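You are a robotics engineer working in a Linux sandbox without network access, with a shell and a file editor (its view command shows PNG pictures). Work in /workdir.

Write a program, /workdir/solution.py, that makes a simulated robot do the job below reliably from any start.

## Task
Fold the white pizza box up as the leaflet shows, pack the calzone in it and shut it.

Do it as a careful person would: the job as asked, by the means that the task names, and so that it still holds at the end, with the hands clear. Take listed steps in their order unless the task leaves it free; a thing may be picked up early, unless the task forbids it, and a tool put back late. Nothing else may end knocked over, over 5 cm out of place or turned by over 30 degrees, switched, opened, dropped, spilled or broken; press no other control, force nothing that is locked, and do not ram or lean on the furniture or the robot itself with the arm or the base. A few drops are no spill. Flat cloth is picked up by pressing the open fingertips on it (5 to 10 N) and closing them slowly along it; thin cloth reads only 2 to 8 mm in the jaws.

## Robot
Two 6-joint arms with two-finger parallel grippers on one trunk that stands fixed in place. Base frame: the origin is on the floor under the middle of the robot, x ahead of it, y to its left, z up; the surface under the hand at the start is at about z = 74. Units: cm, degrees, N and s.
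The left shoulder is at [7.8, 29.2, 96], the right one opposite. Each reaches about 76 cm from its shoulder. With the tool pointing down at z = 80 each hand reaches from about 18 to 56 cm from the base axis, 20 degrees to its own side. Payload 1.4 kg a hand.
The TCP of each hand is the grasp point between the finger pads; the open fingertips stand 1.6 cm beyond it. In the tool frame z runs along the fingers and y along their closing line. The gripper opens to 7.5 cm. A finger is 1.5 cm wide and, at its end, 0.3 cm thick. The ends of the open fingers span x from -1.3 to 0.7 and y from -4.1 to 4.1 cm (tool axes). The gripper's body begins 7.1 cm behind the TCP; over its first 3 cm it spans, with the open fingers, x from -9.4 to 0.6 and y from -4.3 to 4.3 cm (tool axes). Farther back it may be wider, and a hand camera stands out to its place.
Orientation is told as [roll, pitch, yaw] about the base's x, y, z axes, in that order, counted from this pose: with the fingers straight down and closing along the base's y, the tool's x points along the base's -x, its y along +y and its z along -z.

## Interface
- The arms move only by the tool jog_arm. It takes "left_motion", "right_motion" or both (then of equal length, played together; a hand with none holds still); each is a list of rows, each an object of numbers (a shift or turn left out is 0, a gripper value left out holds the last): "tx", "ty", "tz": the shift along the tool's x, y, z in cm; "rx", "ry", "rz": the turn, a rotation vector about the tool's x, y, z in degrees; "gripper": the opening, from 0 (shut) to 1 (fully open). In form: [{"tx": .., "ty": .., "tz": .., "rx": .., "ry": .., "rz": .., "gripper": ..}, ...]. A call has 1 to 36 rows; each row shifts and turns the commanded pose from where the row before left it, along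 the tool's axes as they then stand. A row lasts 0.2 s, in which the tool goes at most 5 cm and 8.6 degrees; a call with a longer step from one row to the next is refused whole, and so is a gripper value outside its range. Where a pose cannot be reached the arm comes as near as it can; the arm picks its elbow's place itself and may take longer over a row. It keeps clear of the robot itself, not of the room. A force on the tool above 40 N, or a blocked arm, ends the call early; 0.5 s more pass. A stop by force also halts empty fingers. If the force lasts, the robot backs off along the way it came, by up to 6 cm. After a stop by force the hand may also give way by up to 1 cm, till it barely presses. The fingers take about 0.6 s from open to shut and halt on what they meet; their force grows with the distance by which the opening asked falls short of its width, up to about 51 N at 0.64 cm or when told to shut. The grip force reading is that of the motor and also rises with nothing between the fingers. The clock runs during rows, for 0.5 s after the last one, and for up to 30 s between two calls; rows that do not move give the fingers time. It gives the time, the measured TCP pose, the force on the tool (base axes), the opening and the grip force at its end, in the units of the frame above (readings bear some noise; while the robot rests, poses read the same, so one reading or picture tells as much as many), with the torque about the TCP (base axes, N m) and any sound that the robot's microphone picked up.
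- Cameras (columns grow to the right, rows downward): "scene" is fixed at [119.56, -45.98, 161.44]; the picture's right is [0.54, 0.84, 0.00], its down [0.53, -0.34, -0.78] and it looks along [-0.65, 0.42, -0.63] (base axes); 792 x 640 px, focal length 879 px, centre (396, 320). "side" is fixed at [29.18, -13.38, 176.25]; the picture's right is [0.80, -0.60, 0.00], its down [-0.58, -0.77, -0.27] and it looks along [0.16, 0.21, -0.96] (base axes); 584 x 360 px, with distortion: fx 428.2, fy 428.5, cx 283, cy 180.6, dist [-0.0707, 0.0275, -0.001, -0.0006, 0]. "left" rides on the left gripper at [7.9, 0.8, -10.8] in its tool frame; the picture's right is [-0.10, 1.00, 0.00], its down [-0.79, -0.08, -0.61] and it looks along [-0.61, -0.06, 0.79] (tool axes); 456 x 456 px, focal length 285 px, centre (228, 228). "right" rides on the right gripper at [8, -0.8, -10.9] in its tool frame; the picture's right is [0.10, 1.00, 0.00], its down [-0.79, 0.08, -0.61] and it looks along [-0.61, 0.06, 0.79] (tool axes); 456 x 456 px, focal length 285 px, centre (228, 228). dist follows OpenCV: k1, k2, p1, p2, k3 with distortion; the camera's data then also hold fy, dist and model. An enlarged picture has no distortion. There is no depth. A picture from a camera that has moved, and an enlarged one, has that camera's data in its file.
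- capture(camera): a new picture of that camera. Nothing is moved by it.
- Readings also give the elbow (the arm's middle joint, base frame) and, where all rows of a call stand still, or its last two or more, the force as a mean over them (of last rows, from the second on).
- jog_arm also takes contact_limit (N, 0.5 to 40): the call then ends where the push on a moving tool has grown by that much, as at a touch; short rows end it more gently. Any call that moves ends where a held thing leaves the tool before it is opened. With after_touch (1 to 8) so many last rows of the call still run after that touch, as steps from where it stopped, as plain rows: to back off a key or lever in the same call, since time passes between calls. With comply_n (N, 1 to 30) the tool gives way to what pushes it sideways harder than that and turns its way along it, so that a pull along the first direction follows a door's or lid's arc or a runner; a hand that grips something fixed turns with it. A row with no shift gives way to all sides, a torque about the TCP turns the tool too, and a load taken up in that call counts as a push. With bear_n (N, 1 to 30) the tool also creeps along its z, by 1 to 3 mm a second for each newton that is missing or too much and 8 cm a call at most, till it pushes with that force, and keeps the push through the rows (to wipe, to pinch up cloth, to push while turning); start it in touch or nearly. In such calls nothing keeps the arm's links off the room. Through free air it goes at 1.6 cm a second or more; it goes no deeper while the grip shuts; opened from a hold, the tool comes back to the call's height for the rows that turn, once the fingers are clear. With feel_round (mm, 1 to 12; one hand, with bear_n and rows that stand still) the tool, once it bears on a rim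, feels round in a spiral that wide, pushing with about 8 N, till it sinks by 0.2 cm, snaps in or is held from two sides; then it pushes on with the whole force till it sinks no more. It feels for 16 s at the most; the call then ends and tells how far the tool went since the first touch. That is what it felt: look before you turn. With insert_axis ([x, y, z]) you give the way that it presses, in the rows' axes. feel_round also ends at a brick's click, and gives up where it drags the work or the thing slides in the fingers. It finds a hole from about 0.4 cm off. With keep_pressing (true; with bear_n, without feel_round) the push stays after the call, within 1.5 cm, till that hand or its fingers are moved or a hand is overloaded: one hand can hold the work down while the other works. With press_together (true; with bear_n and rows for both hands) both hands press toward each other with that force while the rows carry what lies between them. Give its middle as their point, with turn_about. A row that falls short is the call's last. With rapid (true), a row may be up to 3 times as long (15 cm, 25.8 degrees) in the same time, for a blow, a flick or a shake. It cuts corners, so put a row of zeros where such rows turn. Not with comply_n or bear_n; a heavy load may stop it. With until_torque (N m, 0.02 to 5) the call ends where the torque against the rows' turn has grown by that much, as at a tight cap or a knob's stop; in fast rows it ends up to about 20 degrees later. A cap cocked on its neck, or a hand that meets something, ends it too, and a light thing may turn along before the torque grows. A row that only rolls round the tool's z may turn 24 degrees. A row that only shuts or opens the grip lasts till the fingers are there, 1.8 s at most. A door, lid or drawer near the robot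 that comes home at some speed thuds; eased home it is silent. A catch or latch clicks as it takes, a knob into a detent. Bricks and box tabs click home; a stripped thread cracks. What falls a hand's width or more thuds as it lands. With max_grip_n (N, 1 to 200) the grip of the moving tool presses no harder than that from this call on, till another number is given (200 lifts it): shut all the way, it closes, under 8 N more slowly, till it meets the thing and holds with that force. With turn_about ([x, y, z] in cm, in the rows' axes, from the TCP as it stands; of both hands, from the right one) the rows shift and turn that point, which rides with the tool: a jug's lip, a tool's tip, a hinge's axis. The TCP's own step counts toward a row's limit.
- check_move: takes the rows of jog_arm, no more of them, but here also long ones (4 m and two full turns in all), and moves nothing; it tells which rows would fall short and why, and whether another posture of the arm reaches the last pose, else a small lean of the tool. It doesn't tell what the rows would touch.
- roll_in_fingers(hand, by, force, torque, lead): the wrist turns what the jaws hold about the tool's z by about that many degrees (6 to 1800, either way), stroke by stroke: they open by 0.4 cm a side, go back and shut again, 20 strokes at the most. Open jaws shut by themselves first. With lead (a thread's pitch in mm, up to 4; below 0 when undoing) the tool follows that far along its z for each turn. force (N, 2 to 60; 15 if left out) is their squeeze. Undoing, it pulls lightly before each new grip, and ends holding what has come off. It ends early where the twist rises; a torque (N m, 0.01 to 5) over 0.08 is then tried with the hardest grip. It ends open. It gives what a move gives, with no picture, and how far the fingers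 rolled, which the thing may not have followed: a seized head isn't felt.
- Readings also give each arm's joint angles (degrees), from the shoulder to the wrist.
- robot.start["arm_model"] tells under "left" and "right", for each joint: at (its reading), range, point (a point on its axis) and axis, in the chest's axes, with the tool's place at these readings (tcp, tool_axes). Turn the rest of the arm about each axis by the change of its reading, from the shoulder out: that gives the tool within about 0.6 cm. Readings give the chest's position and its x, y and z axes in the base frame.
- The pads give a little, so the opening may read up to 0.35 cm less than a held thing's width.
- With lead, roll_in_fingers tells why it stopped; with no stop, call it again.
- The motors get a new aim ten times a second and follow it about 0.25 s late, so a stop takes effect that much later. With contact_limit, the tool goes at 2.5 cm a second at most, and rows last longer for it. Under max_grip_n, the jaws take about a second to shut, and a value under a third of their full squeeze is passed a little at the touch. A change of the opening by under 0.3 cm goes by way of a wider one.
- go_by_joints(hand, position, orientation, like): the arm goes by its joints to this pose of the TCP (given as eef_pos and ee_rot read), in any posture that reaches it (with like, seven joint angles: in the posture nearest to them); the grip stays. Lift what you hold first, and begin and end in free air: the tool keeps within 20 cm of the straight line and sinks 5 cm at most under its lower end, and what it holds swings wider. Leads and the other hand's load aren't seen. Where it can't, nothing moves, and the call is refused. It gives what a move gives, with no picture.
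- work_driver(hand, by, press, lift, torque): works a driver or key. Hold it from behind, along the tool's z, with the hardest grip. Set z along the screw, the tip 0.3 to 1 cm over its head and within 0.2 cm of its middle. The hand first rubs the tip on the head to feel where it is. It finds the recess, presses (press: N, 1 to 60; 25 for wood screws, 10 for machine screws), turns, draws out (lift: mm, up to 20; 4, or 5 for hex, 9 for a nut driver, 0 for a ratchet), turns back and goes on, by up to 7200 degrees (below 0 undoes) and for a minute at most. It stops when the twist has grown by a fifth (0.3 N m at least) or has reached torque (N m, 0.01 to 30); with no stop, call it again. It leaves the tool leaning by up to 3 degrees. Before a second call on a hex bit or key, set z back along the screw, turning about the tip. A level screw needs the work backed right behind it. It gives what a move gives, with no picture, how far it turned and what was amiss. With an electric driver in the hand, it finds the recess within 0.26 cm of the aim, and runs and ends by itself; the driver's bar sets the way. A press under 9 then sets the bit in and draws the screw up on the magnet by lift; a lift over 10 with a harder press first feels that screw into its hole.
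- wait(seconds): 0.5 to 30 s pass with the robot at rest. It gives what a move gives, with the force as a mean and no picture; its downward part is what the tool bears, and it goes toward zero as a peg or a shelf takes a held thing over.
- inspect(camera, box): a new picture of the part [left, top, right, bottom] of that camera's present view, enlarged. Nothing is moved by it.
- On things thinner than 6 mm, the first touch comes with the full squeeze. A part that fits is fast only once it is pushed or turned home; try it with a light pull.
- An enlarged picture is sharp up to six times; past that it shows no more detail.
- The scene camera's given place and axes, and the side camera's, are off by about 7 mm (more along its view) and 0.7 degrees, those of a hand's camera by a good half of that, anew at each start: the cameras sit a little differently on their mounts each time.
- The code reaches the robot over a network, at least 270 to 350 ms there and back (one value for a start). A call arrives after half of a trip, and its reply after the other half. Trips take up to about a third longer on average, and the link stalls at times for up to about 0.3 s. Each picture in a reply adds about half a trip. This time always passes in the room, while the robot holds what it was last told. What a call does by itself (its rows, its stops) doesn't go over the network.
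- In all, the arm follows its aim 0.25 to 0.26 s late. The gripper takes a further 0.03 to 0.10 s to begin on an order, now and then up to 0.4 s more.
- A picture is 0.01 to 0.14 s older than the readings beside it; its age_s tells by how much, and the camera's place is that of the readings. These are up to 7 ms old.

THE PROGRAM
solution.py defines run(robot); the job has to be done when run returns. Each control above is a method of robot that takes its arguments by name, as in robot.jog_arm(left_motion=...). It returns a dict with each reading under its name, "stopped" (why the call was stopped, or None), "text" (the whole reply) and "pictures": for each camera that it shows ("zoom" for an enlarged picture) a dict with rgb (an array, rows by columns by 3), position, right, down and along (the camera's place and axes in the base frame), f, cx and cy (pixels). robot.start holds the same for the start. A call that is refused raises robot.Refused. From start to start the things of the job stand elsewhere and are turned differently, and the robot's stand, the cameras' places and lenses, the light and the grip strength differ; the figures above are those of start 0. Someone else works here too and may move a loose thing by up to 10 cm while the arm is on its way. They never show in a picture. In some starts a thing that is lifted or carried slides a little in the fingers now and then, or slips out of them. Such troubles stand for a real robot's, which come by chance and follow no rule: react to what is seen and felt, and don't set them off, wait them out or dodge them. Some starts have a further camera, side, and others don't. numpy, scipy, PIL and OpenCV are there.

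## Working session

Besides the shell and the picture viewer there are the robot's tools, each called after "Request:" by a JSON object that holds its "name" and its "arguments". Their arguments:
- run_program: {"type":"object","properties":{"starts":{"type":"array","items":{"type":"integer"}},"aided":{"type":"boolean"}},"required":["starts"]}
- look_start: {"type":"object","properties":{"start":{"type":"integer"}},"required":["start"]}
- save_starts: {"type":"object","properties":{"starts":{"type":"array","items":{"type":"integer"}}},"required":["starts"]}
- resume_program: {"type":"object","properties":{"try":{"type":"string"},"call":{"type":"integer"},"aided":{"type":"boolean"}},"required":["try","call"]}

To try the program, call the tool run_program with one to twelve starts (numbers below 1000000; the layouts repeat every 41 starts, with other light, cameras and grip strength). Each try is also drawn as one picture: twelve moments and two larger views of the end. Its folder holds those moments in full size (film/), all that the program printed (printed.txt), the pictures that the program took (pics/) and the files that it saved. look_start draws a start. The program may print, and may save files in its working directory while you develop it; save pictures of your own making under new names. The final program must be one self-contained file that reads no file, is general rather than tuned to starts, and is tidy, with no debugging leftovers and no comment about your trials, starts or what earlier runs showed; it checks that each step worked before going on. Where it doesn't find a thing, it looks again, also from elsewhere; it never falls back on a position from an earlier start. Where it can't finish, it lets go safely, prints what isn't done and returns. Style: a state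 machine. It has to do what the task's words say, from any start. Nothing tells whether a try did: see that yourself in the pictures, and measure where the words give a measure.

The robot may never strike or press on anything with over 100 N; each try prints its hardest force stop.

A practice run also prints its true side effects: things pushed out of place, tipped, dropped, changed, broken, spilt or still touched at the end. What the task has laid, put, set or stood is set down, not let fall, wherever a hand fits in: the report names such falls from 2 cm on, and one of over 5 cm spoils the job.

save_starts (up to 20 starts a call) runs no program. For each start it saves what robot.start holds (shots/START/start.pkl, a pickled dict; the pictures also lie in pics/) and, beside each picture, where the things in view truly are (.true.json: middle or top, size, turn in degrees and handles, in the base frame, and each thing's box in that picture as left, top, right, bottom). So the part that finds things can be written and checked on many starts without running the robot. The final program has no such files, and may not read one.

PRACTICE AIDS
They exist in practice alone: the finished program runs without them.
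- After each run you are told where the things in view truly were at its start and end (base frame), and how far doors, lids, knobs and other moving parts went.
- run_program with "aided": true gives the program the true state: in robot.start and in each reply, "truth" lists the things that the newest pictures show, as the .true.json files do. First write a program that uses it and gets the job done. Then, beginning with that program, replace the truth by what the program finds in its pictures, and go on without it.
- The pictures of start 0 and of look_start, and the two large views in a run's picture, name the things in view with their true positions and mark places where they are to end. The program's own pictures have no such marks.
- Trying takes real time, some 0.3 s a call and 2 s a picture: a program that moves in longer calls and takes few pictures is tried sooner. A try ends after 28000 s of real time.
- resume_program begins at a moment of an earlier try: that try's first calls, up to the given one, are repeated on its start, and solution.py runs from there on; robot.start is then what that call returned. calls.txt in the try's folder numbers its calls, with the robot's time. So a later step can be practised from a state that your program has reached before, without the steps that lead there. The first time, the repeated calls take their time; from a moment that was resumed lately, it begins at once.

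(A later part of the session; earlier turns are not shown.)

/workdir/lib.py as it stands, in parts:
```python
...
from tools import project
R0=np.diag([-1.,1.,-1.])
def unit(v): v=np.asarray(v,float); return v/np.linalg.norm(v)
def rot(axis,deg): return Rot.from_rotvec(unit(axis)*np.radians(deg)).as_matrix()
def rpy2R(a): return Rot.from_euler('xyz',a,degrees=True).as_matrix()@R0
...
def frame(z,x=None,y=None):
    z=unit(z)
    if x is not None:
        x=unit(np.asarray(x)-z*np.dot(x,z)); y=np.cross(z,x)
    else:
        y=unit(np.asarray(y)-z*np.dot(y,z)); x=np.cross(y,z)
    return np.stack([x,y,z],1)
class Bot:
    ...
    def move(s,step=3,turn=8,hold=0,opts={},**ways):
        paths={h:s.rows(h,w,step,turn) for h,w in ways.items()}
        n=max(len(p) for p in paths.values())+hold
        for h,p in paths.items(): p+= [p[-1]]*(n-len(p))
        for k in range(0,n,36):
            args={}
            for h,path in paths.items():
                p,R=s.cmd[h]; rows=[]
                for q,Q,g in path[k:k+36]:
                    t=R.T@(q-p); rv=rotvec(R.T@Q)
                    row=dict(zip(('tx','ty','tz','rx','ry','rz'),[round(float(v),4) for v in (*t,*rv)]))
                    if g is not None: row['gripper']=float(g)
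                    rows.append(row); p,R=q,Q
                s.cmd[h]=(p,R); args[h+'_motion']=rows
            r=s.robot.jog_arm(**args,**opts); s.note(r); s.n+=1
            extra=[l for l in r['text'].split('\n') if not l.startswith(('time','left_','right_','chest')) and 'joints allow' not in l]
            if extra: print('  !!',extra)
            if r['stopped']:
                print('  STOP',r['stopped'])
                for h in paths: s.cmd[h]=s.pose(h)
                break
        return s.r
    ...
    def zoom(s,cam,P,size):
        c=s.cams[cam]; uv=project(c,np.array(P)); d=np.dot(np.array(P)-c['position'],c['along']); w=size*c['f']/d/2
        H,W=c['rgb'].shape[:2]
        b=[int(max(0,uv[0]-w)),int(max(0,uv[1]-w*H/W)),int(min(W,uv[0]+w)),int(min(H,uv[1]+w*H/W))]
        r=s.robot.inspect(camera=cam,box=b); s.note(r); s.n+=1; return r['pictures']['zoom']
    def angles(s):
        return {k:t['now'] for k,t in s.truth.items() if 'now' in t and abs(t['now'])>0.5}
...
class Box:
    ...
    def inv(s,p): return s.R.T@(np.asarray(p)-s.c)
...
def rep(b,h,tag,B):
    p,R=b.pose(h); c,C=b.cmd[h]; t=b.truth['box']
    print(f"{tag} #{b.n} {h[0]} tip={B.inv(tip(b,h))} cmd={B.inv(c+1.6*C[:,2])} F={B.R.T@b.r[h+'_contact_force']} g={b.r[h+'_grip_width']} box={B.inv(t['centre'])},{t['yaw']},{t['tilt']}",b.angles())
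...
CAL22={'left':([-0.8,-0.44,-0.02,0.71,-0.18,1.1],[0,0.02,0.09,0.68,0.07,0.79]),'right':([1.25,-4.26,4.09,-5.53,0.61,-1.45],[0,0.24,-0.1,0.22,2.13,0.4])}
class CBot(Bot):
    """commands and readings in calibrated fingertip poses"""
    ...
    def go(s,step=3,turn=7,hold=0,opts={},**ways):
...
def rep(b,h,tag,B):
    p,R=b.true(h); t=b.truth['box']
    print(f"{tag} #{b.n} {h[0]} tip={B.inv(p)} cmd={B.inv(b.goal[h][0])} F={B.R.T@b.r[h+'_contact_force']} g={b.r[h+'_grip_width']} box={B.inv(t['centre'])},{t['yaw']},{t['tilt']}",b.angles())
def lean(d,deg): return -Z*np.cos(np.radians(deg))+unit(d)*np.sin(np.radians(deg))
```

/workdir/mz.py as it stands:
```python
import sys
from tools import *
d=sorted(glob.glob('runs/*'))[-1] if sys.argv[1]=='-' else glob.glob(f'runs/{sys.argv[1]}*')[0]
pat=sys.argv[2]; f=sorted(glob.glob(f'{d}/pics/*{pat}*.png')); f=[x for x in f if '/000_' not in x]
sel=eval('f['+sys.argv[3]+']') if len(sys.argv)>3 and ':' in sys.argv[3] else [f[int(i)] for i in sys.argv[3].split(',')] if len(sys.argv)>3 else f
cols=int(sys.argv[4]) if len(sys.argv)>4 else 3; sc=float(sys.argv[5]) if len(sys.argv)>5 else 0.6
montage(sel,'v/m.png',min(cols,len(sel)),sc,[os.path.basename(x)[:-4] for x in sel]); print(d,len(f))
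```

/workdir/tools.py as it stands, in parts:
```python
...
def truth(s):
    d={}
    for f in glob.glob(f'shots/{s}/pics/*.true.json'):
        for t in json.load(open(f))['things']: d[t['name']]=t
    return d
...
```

View /workdir/v/m.png

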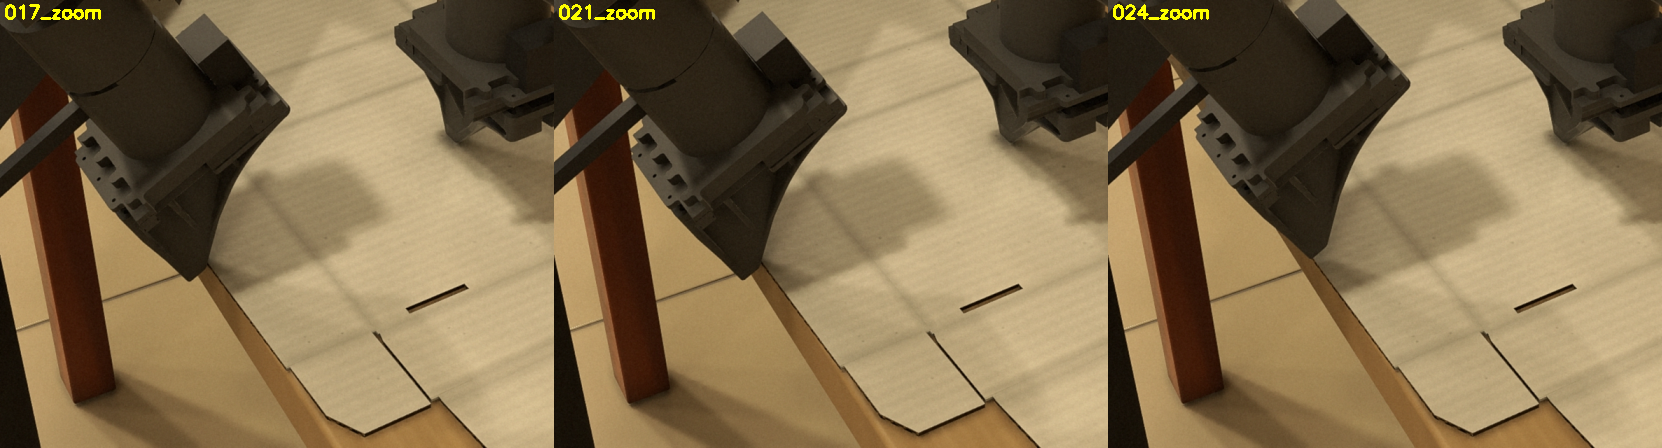

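```bash
cd /workdir; cat > solution.py <<'EOF'
import sys; sys.path.insert(0,'/workdir')
from lib import *
def run(robot):
    b=CBot(robot,robot.start,CAL22); B=Box([38.5,2.6],47.7)
    RR=frame(lean(B.u,20),x=-B.u)
    R=frame(lean(-B.u,2),x=-B.u)
    b.go(right=[(B(-5,0,8),RR,0)],left=[(B(15.5,0,12),R,0)])
    b.go(right=[(B(-5,0,-1.5),RR)],step=1.5); rep(b,'right','down',B)
    for R,e in ((R,0.6),(frame(lean(-B.u,14),x=B.v),0.25)):
        b.go(left=[(B(15.5,0,3),R)])
        for z in (0.3,-0.5):
            b.go(left=[(B(15.3,0,z),R)]); rep(b,'left','down',B)
        for u in (14,13,12.5):
            b.go(left=[(B(u+e,0,-0.3),R)]); rep(b,'left','in',B)
        b.zoom('side',B(10,0,3),30)
        for a in (10,20,45,70,90):
            r=3.8; a=np.radians(a)
            b.go(left=[(B(8.65+e+r*np.cos(a),0,r*np.sin(a)),R)],step=.5); b.zoom('side',B(10,0,3),30); rep(b,'left','arc',B)
        b.go(left=[(B(16,0,5),R)],step=1); b.zoom('side',B(10,0,3),30); rep(b,'left','away',B)
        if b.truth['right side']['now']>10: break
    robot.wait(seconds=5); b.zoom('side',B(10,0,3),30); rep(b,'left','away',B)
EOF
```

```text
(no output)
```

Request:
{"name": "run_program", "arguments": {"starts": [22], "aided": true}}

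```text
start 22: the program ran to its end; ended at 52 s after 42 calls; force stops 0; side effects: takeout box is still touched; picture: runs/010_start22/film.png
truly, at the start (base frame, cm): white pizza box middle [38.5, 2.6, 74.1], turned 48.0 degrees; calzone middle [62.6, -18.0, 76.7], turned -144.0 degrees; white pizza box inside top [38.4, 2.7, 74.3], turned 48.0 degrees; white pizza box back wall middle [29.8, 10.5, 74.1], turned to -0.0 degrees (shut 90.0, open 0.0); white pizza box right back ear middle [37.4, 18.9, 74.1], turned to 0.0 degrees (shut 90.0, open 0.0); white pizza box lid middle [21.4, 18.1, 74.1], turned to 0.0 degrees (shut 90.0, open 0.0); white pizza box right lid wing middle [28.1, 26.0, 74.1], turned to 0.0 degrees (shut 90.0, open 0.0); white pizza box left back ear middle [22.2, 2.1, 74.1], turned to 0.0 degrees (shut 90.0, open 0.0); white pizza box right side middle [46.1, 11.0, 74.1], turned to 0.0 degrees (shut 90.0, open 0.0); white pizza box left lid wing middle [14.2, 10.7, 74.1], turned to 0.0 degrees (shut 90.0, open 0.0); white pizza box left side middle [30.9, -5.8, 74.1], turned to 0.0 degrees (shut 90.0, open 0.0); white pizza box left front ear middle [39.6, -13.7, 74.1], turned to -0.0 degrees (shut 90.0, open 0.0); white pizza box lid flap middle [13.4, 25.4, 74.1], turned to 0.0 degrees (shut 90.0, open 0.0); white pizza box front wall middle [47.3, -5.4, 74.1], turned to -0.0 degrees (shut 90.0, open 0.0); white pizza box right front ear middle [54.8, 3.1, 74.1], turned to -0.0 degrees (shut 90.0, open 0.0); white pizza box wall top middle [49.5, -7.4, 74.1], turned to -0.0 degrees (shut 90.0, open 0.0)
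truly, at the end (base frame, cm): white pizza box middle [38.6, 2.7, 74.1], turned 48.0 degrees; calzone middle [62.6, -18.0, 76.7], turned -144.0 degrees; white pizza box inside top [38.5, 2.8, 74.3], turned 48.0 degrees; white pizza box left side middle [31.0, -5.7, 74.2], turned to 0.1 degrees (shut 90.0, open 0.0); white pizza box right side middle [46.2, 11.0, 74.2], turned to 1.1 degrees (shut 90.0, open 0.0); white pizza box back wall middle [29.9, 10.6, 74.1], turned to 0.0 degrees (shut 90.0, open 0.0); white pizza box left back ear middle [22.3, 2.2, 74.2], turned to 0.0 degrees (shut 90.0, open 0.0); white pizza box front wall middle [47.4, -5.3, 74.2], turned to 0.0 degrees (shut 90.0, open 0.0); white pizza box left front ear middle [39.7, -13.6, 74.2], turned to -0.0 degrees (shut 90.0, open 0.0); white pizza box right back ear middle [37.5, 18.9, 74.2], turned to 0.0 degrees (shut 90.0, open 0.0); white pizza box right front ear middle [54.9, 3.1, 74.2], turned to -0.0 degrees (shut 90.0, open 0.0); white pizza box wall top middle [49.6, -7.3, 74.2], turned to -0.0 degrees (shut 90.0, open 0.0); white pizza box inner wall middle [51.8, -9.3, 74.2], turned to -0.0 degrees (shut 90.0, open 0.0); pizza box leaflet middle [52.0, 40.0, 87.3], turned -45.0 degrees; white pizza box lid middle [21.5, 18.2, 74.2], turned to -0.0 degrees (shut 90.0, open 0.0); white pizza box left lid wing middle [14.3, 10.8, 74.1], turned to 0.0 degrees (shut 90.0, open 0.0)
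truly, parts that move: white pizza box back wall turns from 90 (shut) to 0 (open) degrees: -0 at the start, -0 to -0 on the way, 0 at the end; white pizza box right back ear turns from 90 (shut) to 0 (open) degrees: 0 at the start, 0 to 0 on the way, 0 at the end; white pizza box lid turns from 90 (shut) to 0 (open) degrees: 0 at the start, 0 to 0 on the way, -0 at the end; white pizza box right lid wing turns from 90 (shut) to 0 (open) degrees: 0 at the start, 0 to 0 on the way, -0 at the end; white pizza box left back ear turns from 90 (shut) to 0 (open) degrees: 0 at the start, 0 to 0 on the way, 0 at the end; white pizza box right side turns from 90 (shut) to 0 (open) degrees: 0 at the start, 0 to 1.1 on the way, 1.1 at the end; white pizza box left lid wing turns from 90 (shut) to 0 (open) degrees: 0 at the start, 0 to 0 on the way, 0 at the end; white pizza box left side turns from 90 (shut) to 0 (open) degrees: 0 at the start, 0 to 0.1 on the way, 0.1 at the end
grees)']
arc #17 l tip=[12.83  0.07  1.45] cmd=[10.55 -0.    3.57] F=[ 1.99 -1.3  -0.7 ] g=0.0 box=[ 0.07 -0.07  0.1 ],48.0,0 {'right side': 1.1}
  !! ['left hand out of reach, approached as far as the arm can: row 1 (row 1: the arm would meet the other arm; short by 0.5 cm and 0.0 degrees)']
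arc #19 l tip=[12.83  0.07  1.45] cmd=[ 9.25 -0.    3.8 ] F=[ 0.47 -2.15  0.3 ] g=0.0 box=[ 0.07 -0.07  0.1 ],48.0,0 {'right side': 1.1}
away #21 l tip=[19.39  0.    3.15] cmd=[16.  0.  5.] F=[-3.25  4.61  0.2 ] g=0.0 box=[ 0.07 -0.07  0.1 ],48.0,0 {'right side': 1.1}
  !! ['left hand out of reach, approached as far as the arm can: row 12 (row 12: joint 4 at its end (1 is at the shoulder); short by 0.2 cm and 4.0 degrees)']
down #23 l tip=[19.01 -0.04  0.06] cmd=[15.3  0.   0.3] F=[ 1.29 -2.61  5.7 ] g=0.0 box=[ 0.07 -0.07  0.1 ],48.0,0 {'right side': 1.1}
down #24 l tip=[18.94 -0.    0.04] cmd=[15.3  0.  -0.5] F=[ 2.13 -2.93  6.8 ] g=0.0 box=[ 0.07 -0.07  0.1 ],48.0,0 {'right side': 1.1}
in #25 l tip=[18.8   0.03  0.  ] cmd=[14.25 -0.   -0.3 ] F=[ 4.68 -2.91  8.  ] g=0.0 box=[ 0.07 -0.07  0.1 ],48.0,0 {'right side': 1.1}
in #26 l tip=[18.67  0.04  0.04] cmd=[13.25 -0.   -0.3 ] F=[ 5.89 -2.61  7.2 ] g=0.0 box=[ 0.07 -0.07  0.1 ],48.0,0 {'right side': 1.1}
in #27 l tip=[18.64  0.04  0.02] cmd=[12.75 -0.   -0.3 ] F=[5.7  0.72 6.6 ] g=0.0 box=[ 0.07 -0.07  0.1 ],48.0,0 {'right side': 1.1}
arc #30 l tip=[17.94 -0.27  0.11] cmd=[12.64  0.    0.66] F=[ 4.99 -5.19  2.4 ] g=0.0 box=[ 0.07 -0.07  0.1 ],48.0,0 {'right side': 1.1}
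arc #32 l tip=[17.84 -0.23  0.12] cmd=[12.47 -0.    1.3 ] F=[ 4.21 -2.25  2.8 ] g=0.0 box=[ 0.07 -0.07  0.1 ],48.0,0 {'right side': 1.1}
arc #34 l tip=[15.18 -0.33  0.31] cmd=[11.59  0.    2.69] F=[-1.42  2.9  -0.3 ] g=0.0 box=[ 0.07 -0.07  0.1 ],48.0,0 {'right side': 1.1}
arc #36 l tip=[13.77 -0.52  1.33] cmd=[10.2   0.    3.57] F=[ 1.46 -5.17 -0.1 ] g=0.0 box=[ 0.07 -0.07  0.1 ],48.0,0 {'right side': 1.1}
arc #38 l tip=[12.52 -0.81  1.47] cmd=[ 8.9 -0.   3.8] F=[ 3.41 -8.66 -1.4 ] g=0.0 box=[ 0.07 -0.07  0.1 ],48.0,0 {'right side': 1.1}
  !! ['left hand out of reach, approached as far as the arm can: row 8 (row 8: joint 4 at its end (1 is at the shoulder); short by 0.6 cm and 0.0 degrees)']
away #40 l tip=[18.59  0.1   2.8 ] cmd=[16.  0.  5.] F=[ 0.42 -1.51 -2.  ] g=0.0 box=[ 0.14 -0.01  0.1 ],48.0,0 {'right side': 1.1}
away #41 l tip=[18.59  0.1   2.8 ] cmd=[16.  0.  5.] F=[ 0.42 -1.51 -2.  ] g=0.0 box=[ 0.14 -0.01  0.1 ],48.0,0 {'right side': 1.1}
```

```bash
cd /workdir; head -22 runs/010_start22/printed.txt | cut -c1-200; python3 mz.py - zoom 0,1,3 3 1
```

```text
down #2 r tip=[-4.88  0.02  0.36] cmd=[-5.   0.  -1.5] F=[-4.14 -0.65 11.3 ] g=0.0 box=[0.  0.  0.1],48.0,0 {}
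down #4 l tip=[15.29 -0.05  0.58] cmd=[15.3  0.   0.3] F=[-1.36  4.17  1.5 ] g=0.0 box=[0.  0.  0.1],48.0,0 {}
down #5 l tip=[15.39 -0.14  0.07] cmd=[15.3  0.  -0.5] F=[-0.96  2.24  2.9 ] g=0.0 box=[0.  0.  0.1],48.0,0 {}
in #6 l tip=[15.25 -0.23  0.13] cmd=[14.6 -0.  -0.3] F=[ 2.74 -3.46  2.  ] g=0.0 box=[0.  0.  0.1],48.0,0 {}
in #7 l tip=[14.88 -0.33  0.11] cmd=[13.6 -0.  -0.3] F=[ 4.08 -1.96  1.9 ] g=0.0 box=[0.  0.  0.1],48.0,0 {}
in #8 l tip=[14.4  -0.38  0.1 ] cmd=[13.1  0.  -0.3] F=[ 3.75 -3.08  2.1 ] g=0.0 box=[ 0.07 -0.07  0.1 ],48.0,0 {}
arc #11 l tip=[14.33 -0.26  0.22] cmd=[12.99  0.    0.66] F=[ 0.5   3.02 -0.4 ] g=0.0 box=[ 0.07 -0.07  0.1 ],48.0,0 {'right side': 0.8}
arc #13 l tip=[14.17 -0.21  0.69] cmd=[12.82  0.    1.3 ] F=[ 3.65 -3.71 -0.7 ] g=0.0 box=[ 0.07 -0.07  0.1 ],48.0,0 {'right side': 1.1}
  !! ['left hand out of reach, approached as far as the arm can: row 2 (row 2: the arm would meet the other arm; short by 0.3 cm and 0.0 degrees)']
arc #15 l tip=[12.85  0.01  1.49] cmd=[11.94 -0.    2.69] F=[ 3.91 -5.64 -1.5 ] g=0.0 box=[ 0.07 -0.07  0.1 ],48.0,0 {'right side': 1.1}
  !! ['left hand out of reach, approached as far as the arm can: row 1 (row 1: the arm would meet the other arm; short by 0.4 cm and 0.0 degrees)']
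arc #17 l tip=[12.83  0.07  1.45] cmd=[10.55 -0.    3.57] F=[ 1.99 -1.3  -0.7 ] g=0.0 box=[ 0.07 -0.07  0.1 ],48.0,0 {'right side': 1.1}
  !! ['left hand out of reach, approached as far as the arm can: row 1 (row 1: the arm would meet the other arm; short by 0.5 cm and 0.0 degrees)']
arc #19 l tip=[12.83  0.07  1.45] cmd=[ 9.25 -0.    3.8 ] F=[ 0.47 -2.15  0.3 ] g=0.0 box=[ 0.07 -0.07  0.1 ],48.0,0 {'right side': 1.1}
away #21 l tip=[19.39  0.    3.15] cmd=[16.  0.  5.] F=[-3.25  4.61  0.2 ] g=0.0 box=[ 0.07 -0.07  0.1 ],48.0,0 {'right side': 1.1}
  !! ['left hand out of reach, approached as far as the arm can: row 12 (row 12: joint 4 at its end (1 is at the shoulder); short by 0.2 cm and 4.0 degrees)']
down #23 l tip=[19.01 -0.04  0.06] cmd=[15.3  0.   0.3] F=[ 1.29 -2.61  5.7 ] g=0.0 box=[ 0.07 -0.07  0.1 ],48.0,0 {'right side': 1.1}
down #24 l tip=[18.94 -0.    0.04] cmd=[15.3  0.  -0.5] F=[ 2.13 -2.93  6.8 ] g=0.0 box=[ 0.07 -0.07  0.1 ],48.0,0 {'right side': 1.1}
in #25 l tip=[18.8   0.03  0.  ] cmd=[14.25 -0.   -0.3 ] F=[ 4.68 -2.91  8.  ] g=0.0 box=[ 0.07 -0.07  0.1 ],48.0,0 {'right side': 1.1}
in #26 l tip=[18.67  0.04  0.04] cmd=[13.25 -0.   -0.3 ] F=[ 5.89 -2.61  7.2 ] g=0.0 box=[ 0.07 -0.07  0.1 ],48.0,0 {'right side': 1.1}
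in #27 l tip=[18.64  0.04  0.02] cmd=[12.75 -0.   -0.3 ] F=[5.7  0.72 6.6 ] g=0.0 box=[ 0.07 -0.07  0.1 ],48.0,0 {'right side': 1.1}
arc #30 l tip=[17.94 -0.27  0.11] cmd=[12.64  0.    0.66] F=[ 4.99 -5.19  2.4 ] g=0.0 box=[ 0.07 -0.07  0.1 ],48.0,0 {'right side': 1.1}
runs/010_start22 15
```

View /workdir/v/m.png

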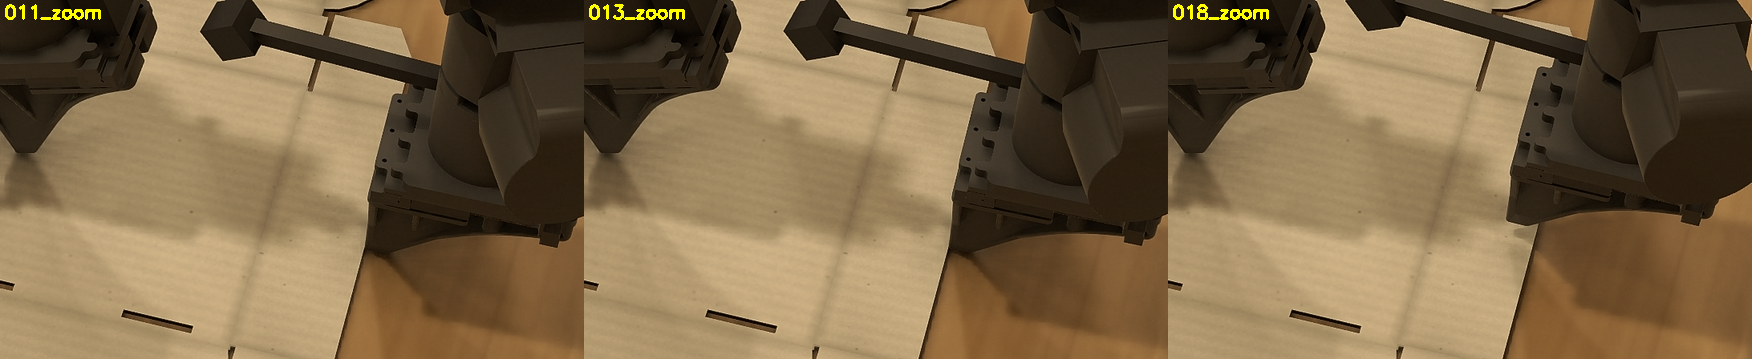

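```bash
cd /workdir; python3 - <<'EOF'
s=open('lib.py').read()
s=s.replace("if r['stopped']:\n                print('  STOP',r['stopped'])","if r['stopped'] or 'out of reach' in r['text']:\n                r['stopped']=r['stopped'] or 'reach'; print('  STOP',r['stopped'])")
s=s.replace("""print(f"{tag} #{b.n} {h[0]} tip={B.inv(p)} cmd={B.inv(b.goal[h][0])} F={B.R.T@b.r[h+'_contact_force']} g={b.r[h+'_grip_width']} box={B.inv(t['centre'])},{t['yaw']},{t['tilt']}",b.angles())""",
"""f=lambda v,n=1:'('+' '.join(f'{x:.{n}f}' for x in v)+')'
    print(f"{tag} #{b.n} {h[0]} tip{f(B.inv(p),2)} cmd{f(B.inv(b.goal[h][0]))} F{f(B.R.T@b.r[h+'_contact_force'],0)} g{b.r[h+'_grip_width']} box{f(B.inv(t['centre']))},{t['yaw']},{t['tilt']}",' '.join(f"{''.join(w[0] for w in k.split())}={v}" for k,v in b.angles().items()))""")
open('lib.py','w').write(s)
EOF
cat > solution.py <<'EOF'
import sys; sys.path.insert(0,'/workdir')
from lib import *
def run(robot):
    b=CBot(robot,robot.start,CAL22); B=Box([38.5,2.6],47.7)
    RR=frame(lean(B.u,35),x=-B.u)
    b.go(right=[(B(-6,0,8),RR,0)])
    b.go(right=[(B(-6,0,-3),RR)],step=1.5); rep(b,'right','down',B)
    cfg=[('xedge',frame(lean(-B.u,2),x=-B.u),0,[0.55,0,0]),('yface',frame(lean(-B.u,14),x=B.v),0,[0,0.25,0]),
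         ('pad',frame(lean(-B.u,-6),x=B.v),1,[0,-3.75,0])]
    for name,R,g,off in cfg:
        off=R@np.array(off); print(name,B.R.T@off)
        b.go(left=[(B(15.5,0,8)-off,R,g)])
        b.go(left=[(B(14.8,0,-.4)-off,R)],step=1.5); rep(b,'left','down',B)
        b.go(left=[(B(11,0,-.4)-off,R)],step=.5); rep(b,'left','in',B)
        for z in (0.3,0.8,1.4,2):
            b.go(left=[(B(11,0,z)-off,R)],step=.25);  b.zoom('side',B(10,0,3),30); rep(b,'left','up',B)
        b.go(left=[(B(16,0,3)-off,R)],step=1); b.zoom('side',B(10,0,3),30); rep(b,'left','away',B)
        if b.truth['right side']['now']>3:
            b.go(left=[(B(16,0,8),R,0),(B(12,0,8),R,0),(B(13,0,-1),R,0),(B(13,0,6),R,0)]); rep(b,'left','flat',B)
EOF
```

```text
(no output)
```

Request:
{"name": "run_program", "arguments": {"starts": [22], "aided": true}}

```text
start 22: the program ran to its end; ended at 57 s after 41 calls; force stops 1, the hardest at 40 N; side effects: takeout box is still touched; picture: runs/011_start22/film.png
truly, at the start (base frame, cm): white pizza box middle [38.5, 2.6, 74.1], turned 48.0 degrees; calzone middle [62.6, -18.0, 76.7], turned -144.0 degrees; white pizza box inside top [38.4, 2.7, 74.3], turned 48.0 degrees; white pizza box back wall middle [29.8, 10.5, 74.1], turned to -0.0 degrees (shut 90.0, open 0.0); white pizza box right back ear middle [37.4, 18.9, 74.1], turned to 0.0 degrees (shut 90.0, open 0.0); white pizza box lid middle [21.4, 18.1, 74.1], turned to 0.0 degrees (shut 90.0, open 0.0); white pizza box right lid wing middle [28.1, 26.0, 74.1], turned to 0.0 degrees (shut 90.0, open 0.0); white pizza box left back ear middle [22.2, 2.1, 74.1], turned to 0.0 degrees (shut 90.0, open 0.0); white pizza box right side middle [46.1, 11.0, 74.1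], turned to 0.0 degrees (shut 90.0, open 0.0); white pizza box left lid wing middle [14.2, 10.7, 74.1], turned to 0.0 degrees (shut 90.0, open 0.0); white pizza box left side middle [30.9, -5.8, 74.1], turned to 0.0 degrees (shut 90.0, open 0.0); white pizza box left front ear middle [39.6, -13.7, 74.1], turned to -0.0 degrees (shut 90.0, open 0.0); white pizza box lid flap middle [13.4, 25.4, 74.1], turned to 0.0 degrees (shut 90.0, open 0.0); white pizza box front wall middle [47.3, -5.4, 74.1], turned to -0.0 degrees (shut 90.0, open 0.0); white pizza box right front ear middle [54.8, 3.1, 74.1], turned to -0.0 degrees (shut 90.0, open 0.0); white pizza box wall top middle [49.5, -7.4, 74.1], turned to -0.0 degrees (shut 90.0, open 0.0)
truly, at the end (base frame, cm): white pizza box middle [39.5, 3.6, 74.1], turned 49.0 degrees; calzone middle [62.6, -18.0, 76.7], turned -144.0 degrees; white pizza box inside top [39.4, 3.7, 74.3], turned 49.0 degrees; white pizza box left side middle [32.0, -4.9, 74.2], turned to 0.2 degrees (shut 90.0, open 0.0); white pizza box right side middle [47.0, 12.1, 74.1], turned to -0.0 degrees (shut 90.0, open 0.0); white pizza box left back ear middle [23.2, 2.9, 74.2], turned to 0.1 degrees (shut 90.0, open 0.0); white pizza box left front ear middle [40.8, -12.6, 74.2], turned to 0.0 degrees (shut 90.0, open 0.0); white pizza box back wall middle [30.6, 11.4, 74.1], turned to 0.0 degrees (shut 90.0, open 0.0); white pizza box front wall middle [48.4, -4.2, 74.2], turned to 0.0 degrees (shut 90.0, open 0.0); white pizza box right front ear middle [55.8, 4.3, 74.2], turned to 0.1 degrees (shut 90.0, open 0.0); white pizza box right back ear middle [38.1, 19.9, 74.2], turned to 0.2 degrees (shut 90.0, open 0.0); white pizza box wall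 top middle [50.6, -6.2, 74.2], turned to -0.0 degrees (shut 90.0, open 0.0); white pizza box inner wall middle [52.8, -8.1, 74.2], turned to -0.0 degrees (shut 90.0, open 0.0); pizza box leaflet middle [52.0, 40.0, 87.3], turned -45.0 degrees; white pizza box left lid wing middle [15.1, 11.4, 74.2], turned to 0.1 degrees (shut 90.0, open 0.0); white pizza box lid middle [22.1, 18.9, 74.1], turned to -0.0 degrees (shut 90.0, open 0.0)
truly, parts that move: white pizza box back wall turns from 90 (shut) to 0 (open) degrees: -0 at the start, -0 to -0 on the way, 0 at the end; white pizza box right back ear turns from 90 (shut) to 0 (open) degrees: 0 at the start, 0 to 0.2 on the way, 0.2 at the end; white pizza box lid turns from 90 (shut) to 0 (open) degrees: 0 at the start, 0 to 0 on the way, -0 at the end; white pizza box right lid wing turns from 90 (shut) to 0 (open) degrees: 0 at the start, 0 to 0 on the way, 0 at the end; white pizza box left back ear turns from 90 (shut) to 0 (open) degrees: 0 at the start, 0 to 0.1 on the way, 0.1 at the end; white pizza box right side turns from 90 (shut) to 0 (open) degrees: 0 at the start, -0.2 to 0 on the way, -0 at the end; white pizza box left lid wing turns from 90 (shut) to 0 (open) degrees: 0 at the start, 0 to 0.1 on the way, 0.1 at the end; white pizza box left side turns from 90 (shut) to 0 (open) degrees: 0 at the start, 0 to 0.2 on the way, 0.2 at the end
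t 40 N']
up #11 l tip(11.73 0.33 0.87) cmd(11.5 0.0 1.4) F(-0 -0 -1) g0.0 box(1.8 -0.1 0.1),49.0,0 
  !! ['stops so far: 1, the hardest at 40 N']
up #13 l tip(11.79 0.32 1.48) cmd(11.5 0.0 2.0) F(0 0 -0) g0.0 box(1.8 -0.1 0.1),49.0,0 
  !! ['stops so far: 1, the hardest at 40 N']
away #15 l tip(16.68 0.08 3.12) cmd(16.5 0.0 3.0) F(-1 3 0) g0.0 box(1.8 -0.1 0.1),49.0,0 
yface [ 0.24 -0.   -0.06]
  IK short left 1.0 [ 17.9   72.91  23.14  88.    77.27 -25.05]
  !! ['stops so far: 1, the hardest at 40 N']
  !! ['stops so far: 1, the hardest at 40 N']
down #17 l tip(14.83 0.13 0.40) cmd(14.6 0.0 -0.3) F(2 -3 3) g0.0 box(1.8 -0.1 0.1),49.0,0 
  !! ['stops so far: 1, the hardest at 40 N']
in #18 l tip(12.59 -0.18 0.46) cmd(10.8 0.0 -0.3) F(4 -3 3) g0.0 box(1.6 -0.0 0.1),49.0,0 
  !! ['stops so far: 1, the hardest at 40 N']
up #20 l tip(11.29 -0.16 0.62) cmd(10.8 0.0 0.4) F(0 -1 -0) g0.0 box(1.6 -0.0 0.1),49.0,0 
  !! ['stops so far: 1, the hardest at 40 N']
up #22 l tip(11.13 0.19 0.73) cmd(10.8 0.0 0.9) F(1 -0 -0) g0.0 box(1.6 -0.0 0.1),49.0,0 
  !! ['stops so far: 1, the hardest at 40 N']
up #24 l tip(11.03 0.44 0.93) cmd(10.8 0.0 1.5) F(-0 2 -1) g0.0 box(1.6 -0.0 0.1),49.0,0 
  !! ['stops so far: 1, the hardest at 40 N']
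up #26 l tip(11.05 0.28 1.60) cmd(10.8 0.0 2.1) F(1 -3 -0) g0.0 box(1.6 -0.0 0.1),49.0,0 
  !! ['stops so far: 1, the hardest at 40 N']
away #28 l tip(15.67 0.04 3.23) cmd(15.8 -0.0 3.1) F(-5 10 0) g0.0 box(1.6 -0.0 0.1),49.0,0 
pad [-3.73  0.   -0.39]
  !! ['stops so far: 1, the hardest at 40 N']
  !! ['stops so far: 1, the hardest at 40 N']
down #30 l tip(18.64 0.02 0.79) cmd(18.5 -0.0 -0.0) F(1 -3 5) g7.51 box(1.6 -0.0 0.1),49.0,0 
  !! ['stops so far: 1, the hardest at 40 N']
in #31 l tip(16.72 -0.25 1.12) cmd(14.7 0.0 -0.0) F(4 -7 2) g7.48 box(1.4 -0.1 0.1),49.0,0 
  !! ['stops so far: 1, the hardest at 40 N']
up #33 l tip(15.38 -0.17 0.97) cmd(14.7 0.0 0.7) F(1 -2 1) g7.51 box(1.4 -0.1 0.1),49.0,0 
  !! ['stops so far: 1, the hardest at 40 N']
up #35 l tip(15.24 0.09 1.04) cmd(14.7 0.0 1.2) F(2 -2 -0) g7.51 box(1.4 -0.1 0.1),49.0,0 
  !! ['stops so far: 1, the hardest at 40 N']
up #37 l tip(14.92 0.41 1.27) cmd(14.7 0.0 1.8) F(1 1 -1) g7.51 box(1.4 -0.1 0.1),49.0,0 
  !! ['stops so far: 1, the hardest at 40 N']
up #39 l tip(14.92 0.46 1.95) cmd(14.7 0.0 2.4) F(1 -1 -1) g7.51 box(1.4 -0.1 0.1),49.0,0 
  !! ['stops so far: 1, the hardest at 40 N']
away #41 l tip(19.67 0.14 3.51) cmd(19.7 0.0 3.4) F(-3 8 1) g7.51 box(1.4 -0.1 0.1),49.0,0
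```

```bash
cd /workdir; head -12 runs/011_start22/printed.txt | cut -c1-200
python3 - <<'EOF'
s=open('lib.py').read()
s=s.replace("('time','left_','right_','chest')","('time','left_','right_','chest','stops so far')")
s=s.replace("R0=np.diag","import builtins\ndef print(*a):\n    with open('log.txt','a') as f: builtins.print(*a,file=f)\nR0=np.diag",1)
open('lib.py','w').write(s)
EOF
cat > lg <<'EOF'
#!/bin/bash
d=$(ls -d /workdir/runs/* | tail -${1:-1} | head -1); echo $d; cut -c1-220 $d/log.txt
EOF
chmod +x lg
cat > solution.py <<'EOF'
import sys; sys.path.insert(0,'/workdir')
from lib import *
def run(robot):
    b=CBot(robot,robot.start,CAL22); B=Box([38.5,2.6],47.7)
    RR=frame(lean(B.u,15),x=-B.u)
    b.go(right=[(B(-7,0,8),RR,0)])
    b.go(right=[(B(-7,0,-2),RR)],step=1); rep(b,'right','down',B)
    cfg=[('xedge',frame(lean(-B.u,2),x=-B.u),0,[0.55,0,0]),('yface',frame(lean(-B.u,8),x=B.v),0,[0,-0.25,0]),
         ('pad',frame(lean(-B.u,-3),x=B.v),1,[0,3.75,0])]
    for name,R,g,off in cfg:
        B=Box(b.truth['box']['centre'],47.7)
        off=R@np.array(off); print(name,B.R.T@off)
        if name=='pad' and off@B.u<0: off=-off
        b.go(left=[(B(15.5,0,8)-off,R,g)])
        b.go(left=[(B(14.8,0,-.4)-off,R)],step=1.5); rep(b,'left','down',B)
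        b.go(left=[(B(11,0,-.4)-off,R)],step=.5); rep(b,'left','in',B)
        for z in (0.3,0.8,1.4,2):
            b.go(left=[(B(11,0,z)-off,R)],step=.25);  b.zoom('side',B(10,0,3),30); rep(b,'left','up',B)
        b.go(left=[(B(16,0,3)-off,R)],step=1); b.zoom('side',B(10,0,3),30); rep(b,'left','away',B)
        if b.truth['right side']['now']>3:
            b.go(left=[(B(16,0,8),R,0),(B(12,0,8),R,0),(B(13,0,-1),R,0),(B(13,0,6),R,0)]); rep(b,'left','flat',B)
EOF
```

```text
  !! ['stops so far: 1, the hardest at 40 N', 'stopped in row 8 (right hand): the force on the tool passed its limit at 40 N (the readings are from after the stop); the commanded pose is now the measu
  STOP stopped in row 8 (right hand): the force on the tool passed its limit at 40 N (the readings are from after the stop); the commanded pose is now the measured one
down #2 r tip(-3.89 -0.22 0.69) cmd(-3.9 -0.2 0.7) F(-1 1 -0) g0.0 box(1.8 -0.1 0.1),49.0,0 
xedge [-0.55  0.    0.02]
  !! ['stops so far: 1, the hardest at 40 N']
  !! ['stops so far: 1, the hardest at 40 N']
down #4 l tip(15.71 -0.06 0.31) cmd(15.3 0.0 -0.4) F(1 -1 5) g0.0 box(1.8 -0.1 0.2),49.0,0 
  !! ['stops so far: 1, the hardest at 40 N']
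in #5 l tip(13.46 -0.54 0.41) cmd(11.5 0.0 -0.4) F(3 -2 3) g0.0 box(1.8 -0.1 0.1),49.0,0 
  !! ['stops so far: 1, the hardest at 40 N']
up #7 l tip(12.16 -0.25 0.49) cmd(11.5 0.0 0.3) F(2 -1 0) g0.0 box(1.8 -0.1 0.1),49.0,0 
  !! ['stops so far: 1, the hardest at 40 N']
```

Request:
{"name": "run_program", "arguments": {"starts": [22], "aided": true}}

```text
start 22: the program ran to its end; ended at 60 s after 41 calls; force stops 0; side effects: takeout box is still touched; picture: runs/012_start22/film.png
truly, at the start (base frame, cm): white pizza box middle [38.5, 2.6, 74.1], turned 48.0 degrees; calzone middle [62.6, -18.0, 76.7], turned -144.0 degrees; white pizza box inside top [38.4, 2.7, 74.3], turned 48.0 degrees; white pizza box back wall middle [29.8, 10.5, 74.1], turned to -0.0 degrees (shut 90.0, open 0.0); white pizza box right back ear middle [37.4, 18.9, 74.1], turned to 0.0 degrees (shut 90.0, open 0.0); white pizza box lid middle [21.4, 18.1, 74.1], turned to 0.0 degrees (shut 90.0, open 0.0); white pizza box right lid wing middle [28.1, 26.0, 74.1], turned to 0.0 degrees (shut 90.0, open 0.0); white pizza box left back ear middle [22.2, 2.1, 74.1], turned to 0.0 degrees (shut 90.0, open 0.0); white pizza box right side middle [46.1, 11.0, 74.1], turned to 0.0 degrees (shut 90.0, open 0.0); white pizza box left lid wing middle [14.2, 10.7, 74.1], turned to 0.0 degrees (shut 90.0, open 0.0); white pizza box left side middle [30.9, -5.8, 74.1], turned to 0.0 degrees (shut 90.0, open 0.0); white pizza box left front ear middle [39.6, -13.7, 74.1], turned to -0.0 degrees (shut 90.0, open 0.0); white pizza box lid flap middle [13.4, 25.4, 74.1], turned to 0.0 degrees (shut 90.0, open 0.0); white pizza box front wall middle [47.3, -5.4, 74.1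], turned to -0.0 degrees (shut 90.0, open 0.0); white pizza box right front ear middle [54.8, 3.1, 74.1], turned to -0.0 degrees (shut 90.0, open 0.0); white pizza box wall top middle [49.5, -7.4, 74.1], turned to -0.0 degrees (shut 90.0, open 0.0)
truly, at the end (base frame, cm): white pizza box middle [38.6, 2.6, 74.1], turned 48.0 degrees; calzone middle [62.6, -18.0, 76.7], turned -144.0 degrees; white pizza box inside top [38.4, 2.7, 74.3], turned 48.0 degrees; white pizza box right side middle [46.2, 11.0, 74.2], turned to 1.3 degrees (shut 90.0, open 0.0); white pizza box left side middle [31.0, -5.8, 74.2], turned to 0.1 degrees (shut 90.0, open 0.0); white pizza box right front ear middle [54.9, 3.1, 74.2], turned to -0.0 degrees (shut 90.0, open 0.0); white pizza box right back ear middle [37.4, 18.9, 74.2], turned to 0.0 degrees (shut 90.0, open 0.0); white pizza box left back ear middle [22.3, 2.1, 74.2], turned to 0.1 degrees (shut 90.0, open 0.0); white pizza box left front ear middle [39.7, -13.6, 74.2], turned to 0.0 degrees (shut 90.0, open 0.0); white pizza box back wall middle [29.8, 10.6, 74.2], turned to 0.1 degrees (shut 90.0, open 0.0); white pizza box front wall middle [47.3, -5.3, 74.2], turned to 0.0 degrees (shut 90.0, open 0.0); white pizza box wall top middle [49.5, -7.3, 74.2], turned to -0.0 degrees (shut 90.0, open 0.0); white pizza box inner wall middle [51.7, -9.3, 74.2], turned to -0.0 degrees (shut 90.0, open 0.0); white pizza box left lid wing middle [14.3, 10.8, 74.2], turned to 0.0 degrees (shut 90.0, open 0.0); white pizza box right lid wing middle [28.1, 26.0, 74.2], turned to -0.0 degrees (shut 90.0, open 0.0); white pizza box lid middle [21.4, 18.1, 74.2], turned to -0.1 degrees (shut 90.0, open 0.0)
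truly, parts that move: white pizza box back wall turns from 90 (shut) to 0 (open) degrees: -0 at the start, -0 to 0.1 on the way, 0.1 at the end; white pizza box right back ear turns from 90 (shut) to 0 (open) degrees: 0 at the start, 0 to 0 on the way, 0 at the end; white pizza box lid turns from 90 (shut) to 0 (open) degrees: 0 at the start, -0.1 to 0 on the way, -0.1 at the end; white pizza box right lid wing turns from 90 (shut) to 0 (open) degrees: 0 at the start, 0 to 0 on the way, -0 at the end; white pizza box left back ear turns from 90 (shut) to 0 (open) degrees: 0 at the start, 0 to 0.1 on the way, 0.1 at the end; white pizza box right side turns from 90 (shut) to 0 (open) degrees: 0 at the start, 0 to 1.3 on the way, 1.3 at the end; white pizza box left lid wing turns from 90 (shut) to 0 (open) degrees: 0 at the start, 0 to 0 on the way, 0 at the end; white pizza box left side turns from 90 (shut) to 0 (open) degrees: 0 at the start, 0 to 0.1 on the way, 0.1 at the end
```

```bash
cd /workdir; ./lg
```

```text
/workdir/runs/012_start22
down #2 r tip(-6.82 -0.07 0.32) cmd(-7.0 -0.0 -2.0) F(-4 0 13) g0.0 box(0.0 0.0 0.1),48.0,0 
xedge [-0.55  0.    0.02]
down #4 l tip(15.58 -0.05 0.08) cmd(15.3 0.0 -0.4) F(-1 1 3) g0.0 box(0.0 0.0 0.1),48.0,0 
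in #5 l tip(14.27 -0.33 0.14) cmd(11.5 0.0 -0.4) F(6 -1 3) g0.0 box(0.0 0.0 0.1),48.0,0 
up #7 l tip(14.22 -0.25 0.16) cmd(11.5 0.0 0.3) F(4 0 1) g0.0 box(0.0 0.0 0.1),48.0,0 
up #9 l tip(14.22 -0.25 0.16) cmd(11.5 0.0 0.8) F(5 0 1) g0.0 box(0.0 0.0 0.1),48.0,0 
up #11 l tip(14.22 -0.25 0.16) cmd(11.5 0.0 1.4) F(5 -0 1) g0.0 box(0.0 0.0 0.1),48.0,0 
up #13 l tip(14.22 -0.26 0.16) cmd(11.5 0.0 2.0) F(5 0 0) g0.0 box(0.0 0.0 0.1),48.0,0 
away #15 l tip(16.57 0.07 1.26) cmd(16.5 0.0 3.0) F(-2 3 -0) g0.0 box(0.0 0.0 0.1),48.0,0 rs=1.3
yface [-0.25  0.    0.03]
down #17 l tip(15.41 -0.03 0.06) cmd(15.0 0.0 -0.4) F(4 -6 7) g0.0 box(0.0 0.0 0.1),48.0,0 rs=1.3
in #18 l tip(15.05 -0.13 0.07) cmd(11.2 0.0 -0.4) F(9 -5 7) g0.0 box(0.1 -0.1 0.1),48.0,0 rs=1.3
up #20 l tip(14.83 -0.12 0.07) cmd(11.2 0.0 0.3) F(6 -0 5) g0.0 box(0.1 -0.1 0.1),48.0,0 rs=1.3
up #22 l tip(14.59 -0.14 0.15) cmd(11.2 0.0 0.8) F(6 -1 2) g0.0 box(0.1 -0.1 0.1),48.0,0 rs=1.3
up #24 l tip(13.85 -0.22 0.15) cmd(11.2 0.0 1.4) F(4 2 2) g0.0 box(0.1 -0.1 0.1),48.0,0 rs=1.3
up #26 l tip(13.85 -0.24 0.24) cmd(11.2 0.0 2.0) F(4 -1 -1) g0.0 box(0.1 -0.1 0.1),48.0,0 rs=1.3
away #28 l tip(16.39 0.11 1.41) cmd(16.2 0.0 3.0) F(-2 1 1) g0.0 box(0.1 -0.1 0.1),48.0,0 rs=1.3
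pad [3.74 0.   0.2 ]
down #30 l tip(11.33 -0.01 0.52) cmd(11.1 0.0 -0.6) F(1 0 10) g7.48 box(0.0 0.0 0.1),48.0,0 rs=1.3
  !! ['left hand out of reach, approached as far as the arm can: row 7 (row 7: the arm would meet the other arm; short by 0.3 cm and 0.0 degrees)']
  STOP reach
in #31 l tip(11.00 -0.10 0.86) cmd(11.0 -0.1 0.9) F(6 -2 11) g7.45 box(0.0 0.0 0.1),48.0,0 rs=1.3
up #33 l tip(10.98 -0.10 0.86) cmd(7.3 0.0 0.1) F(5 2 11) g7.45 box(0.0 0.0 0.1),48.0,0 rs=1.3
up #35 l tip(10.98 -0.10 0.90) cmd(7.3 0.0 0.6) F(5 1 8) g7.45 box(0.0 0.0 0.1),48.0,0 rs=1.3
up #37 l tip(10.99 -0.13 0.93) cmd(7.3 0.0 1.2) F(6 -3 6) g7.45 box(0.0 0.0 0.1),48.0,0 rs=1.3
up #39 l tip(10.86 -0.13 1.01) cmd(7.3 0.0 1.8) F(5 -2 4) g7.45 box(0.0 0.0 0.1),48.0,0 rs=1.3
away #41 l tip(12.63 0.17 0.64) cmd(12.3 0.0 2.8) F(-1 3 0) g7.48 box(0.0 0.0 0.1),48.0,0 rs=1.3
```

```bash
cd /workdir; cat > solution.py <<'EOF'
import sys; sys.path.insert(0,'/workdir')
from lib import *
def run(robot):
    b=CBot(robot,robot.start,CAL22); B=Box([38.5,2.6],47.7)
    b.go(right=[([28,-30,100],rpy2R([0,0,0]),0)])
    R=frame(lean(B.u,-3),x=B.v)
    b.go(left=[(B(10.6,0,8),R,1)])
    b.go(left=[(B(10.6,0,1),R),(B(10.6,0,-1.5),R)],step=1); rep(b,'left','down',B)
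    b.go(left=[(B(10.6,0,-1.5),R,0)],hold=6,opts=dict(max_grip_n=6)); b.zoom('side',B(10,0,3),30); rep(b,'left','shut',B)
    def pose(a,w): 
        Q=rot(-B.v,a)@R; return (B(7.1,0,-1.5)+rot(-B.v,a+0)@B.u*w/2,Q)
    b.go(left=[pose(a,7) for a in np.arange(1,26,1.5)]); b.zoom('side',B(10,0,3),30); rep(b,'left','roll',B)
    b.go(left=[pose(a,6) for a in np.arange(25,40,1.5)]); b.zoom('side',B(10,0,3),30); rep(b,'left','roll',B)
    p,Q=b.goal['left']
    b.go(left=[(p,Q,1)]*4+[(p+Z*8,Q,1)]); b.zoom('side',B(10,0,3),30); rep(b,'left','away',B)
EOF
```

```text
(no output)
```

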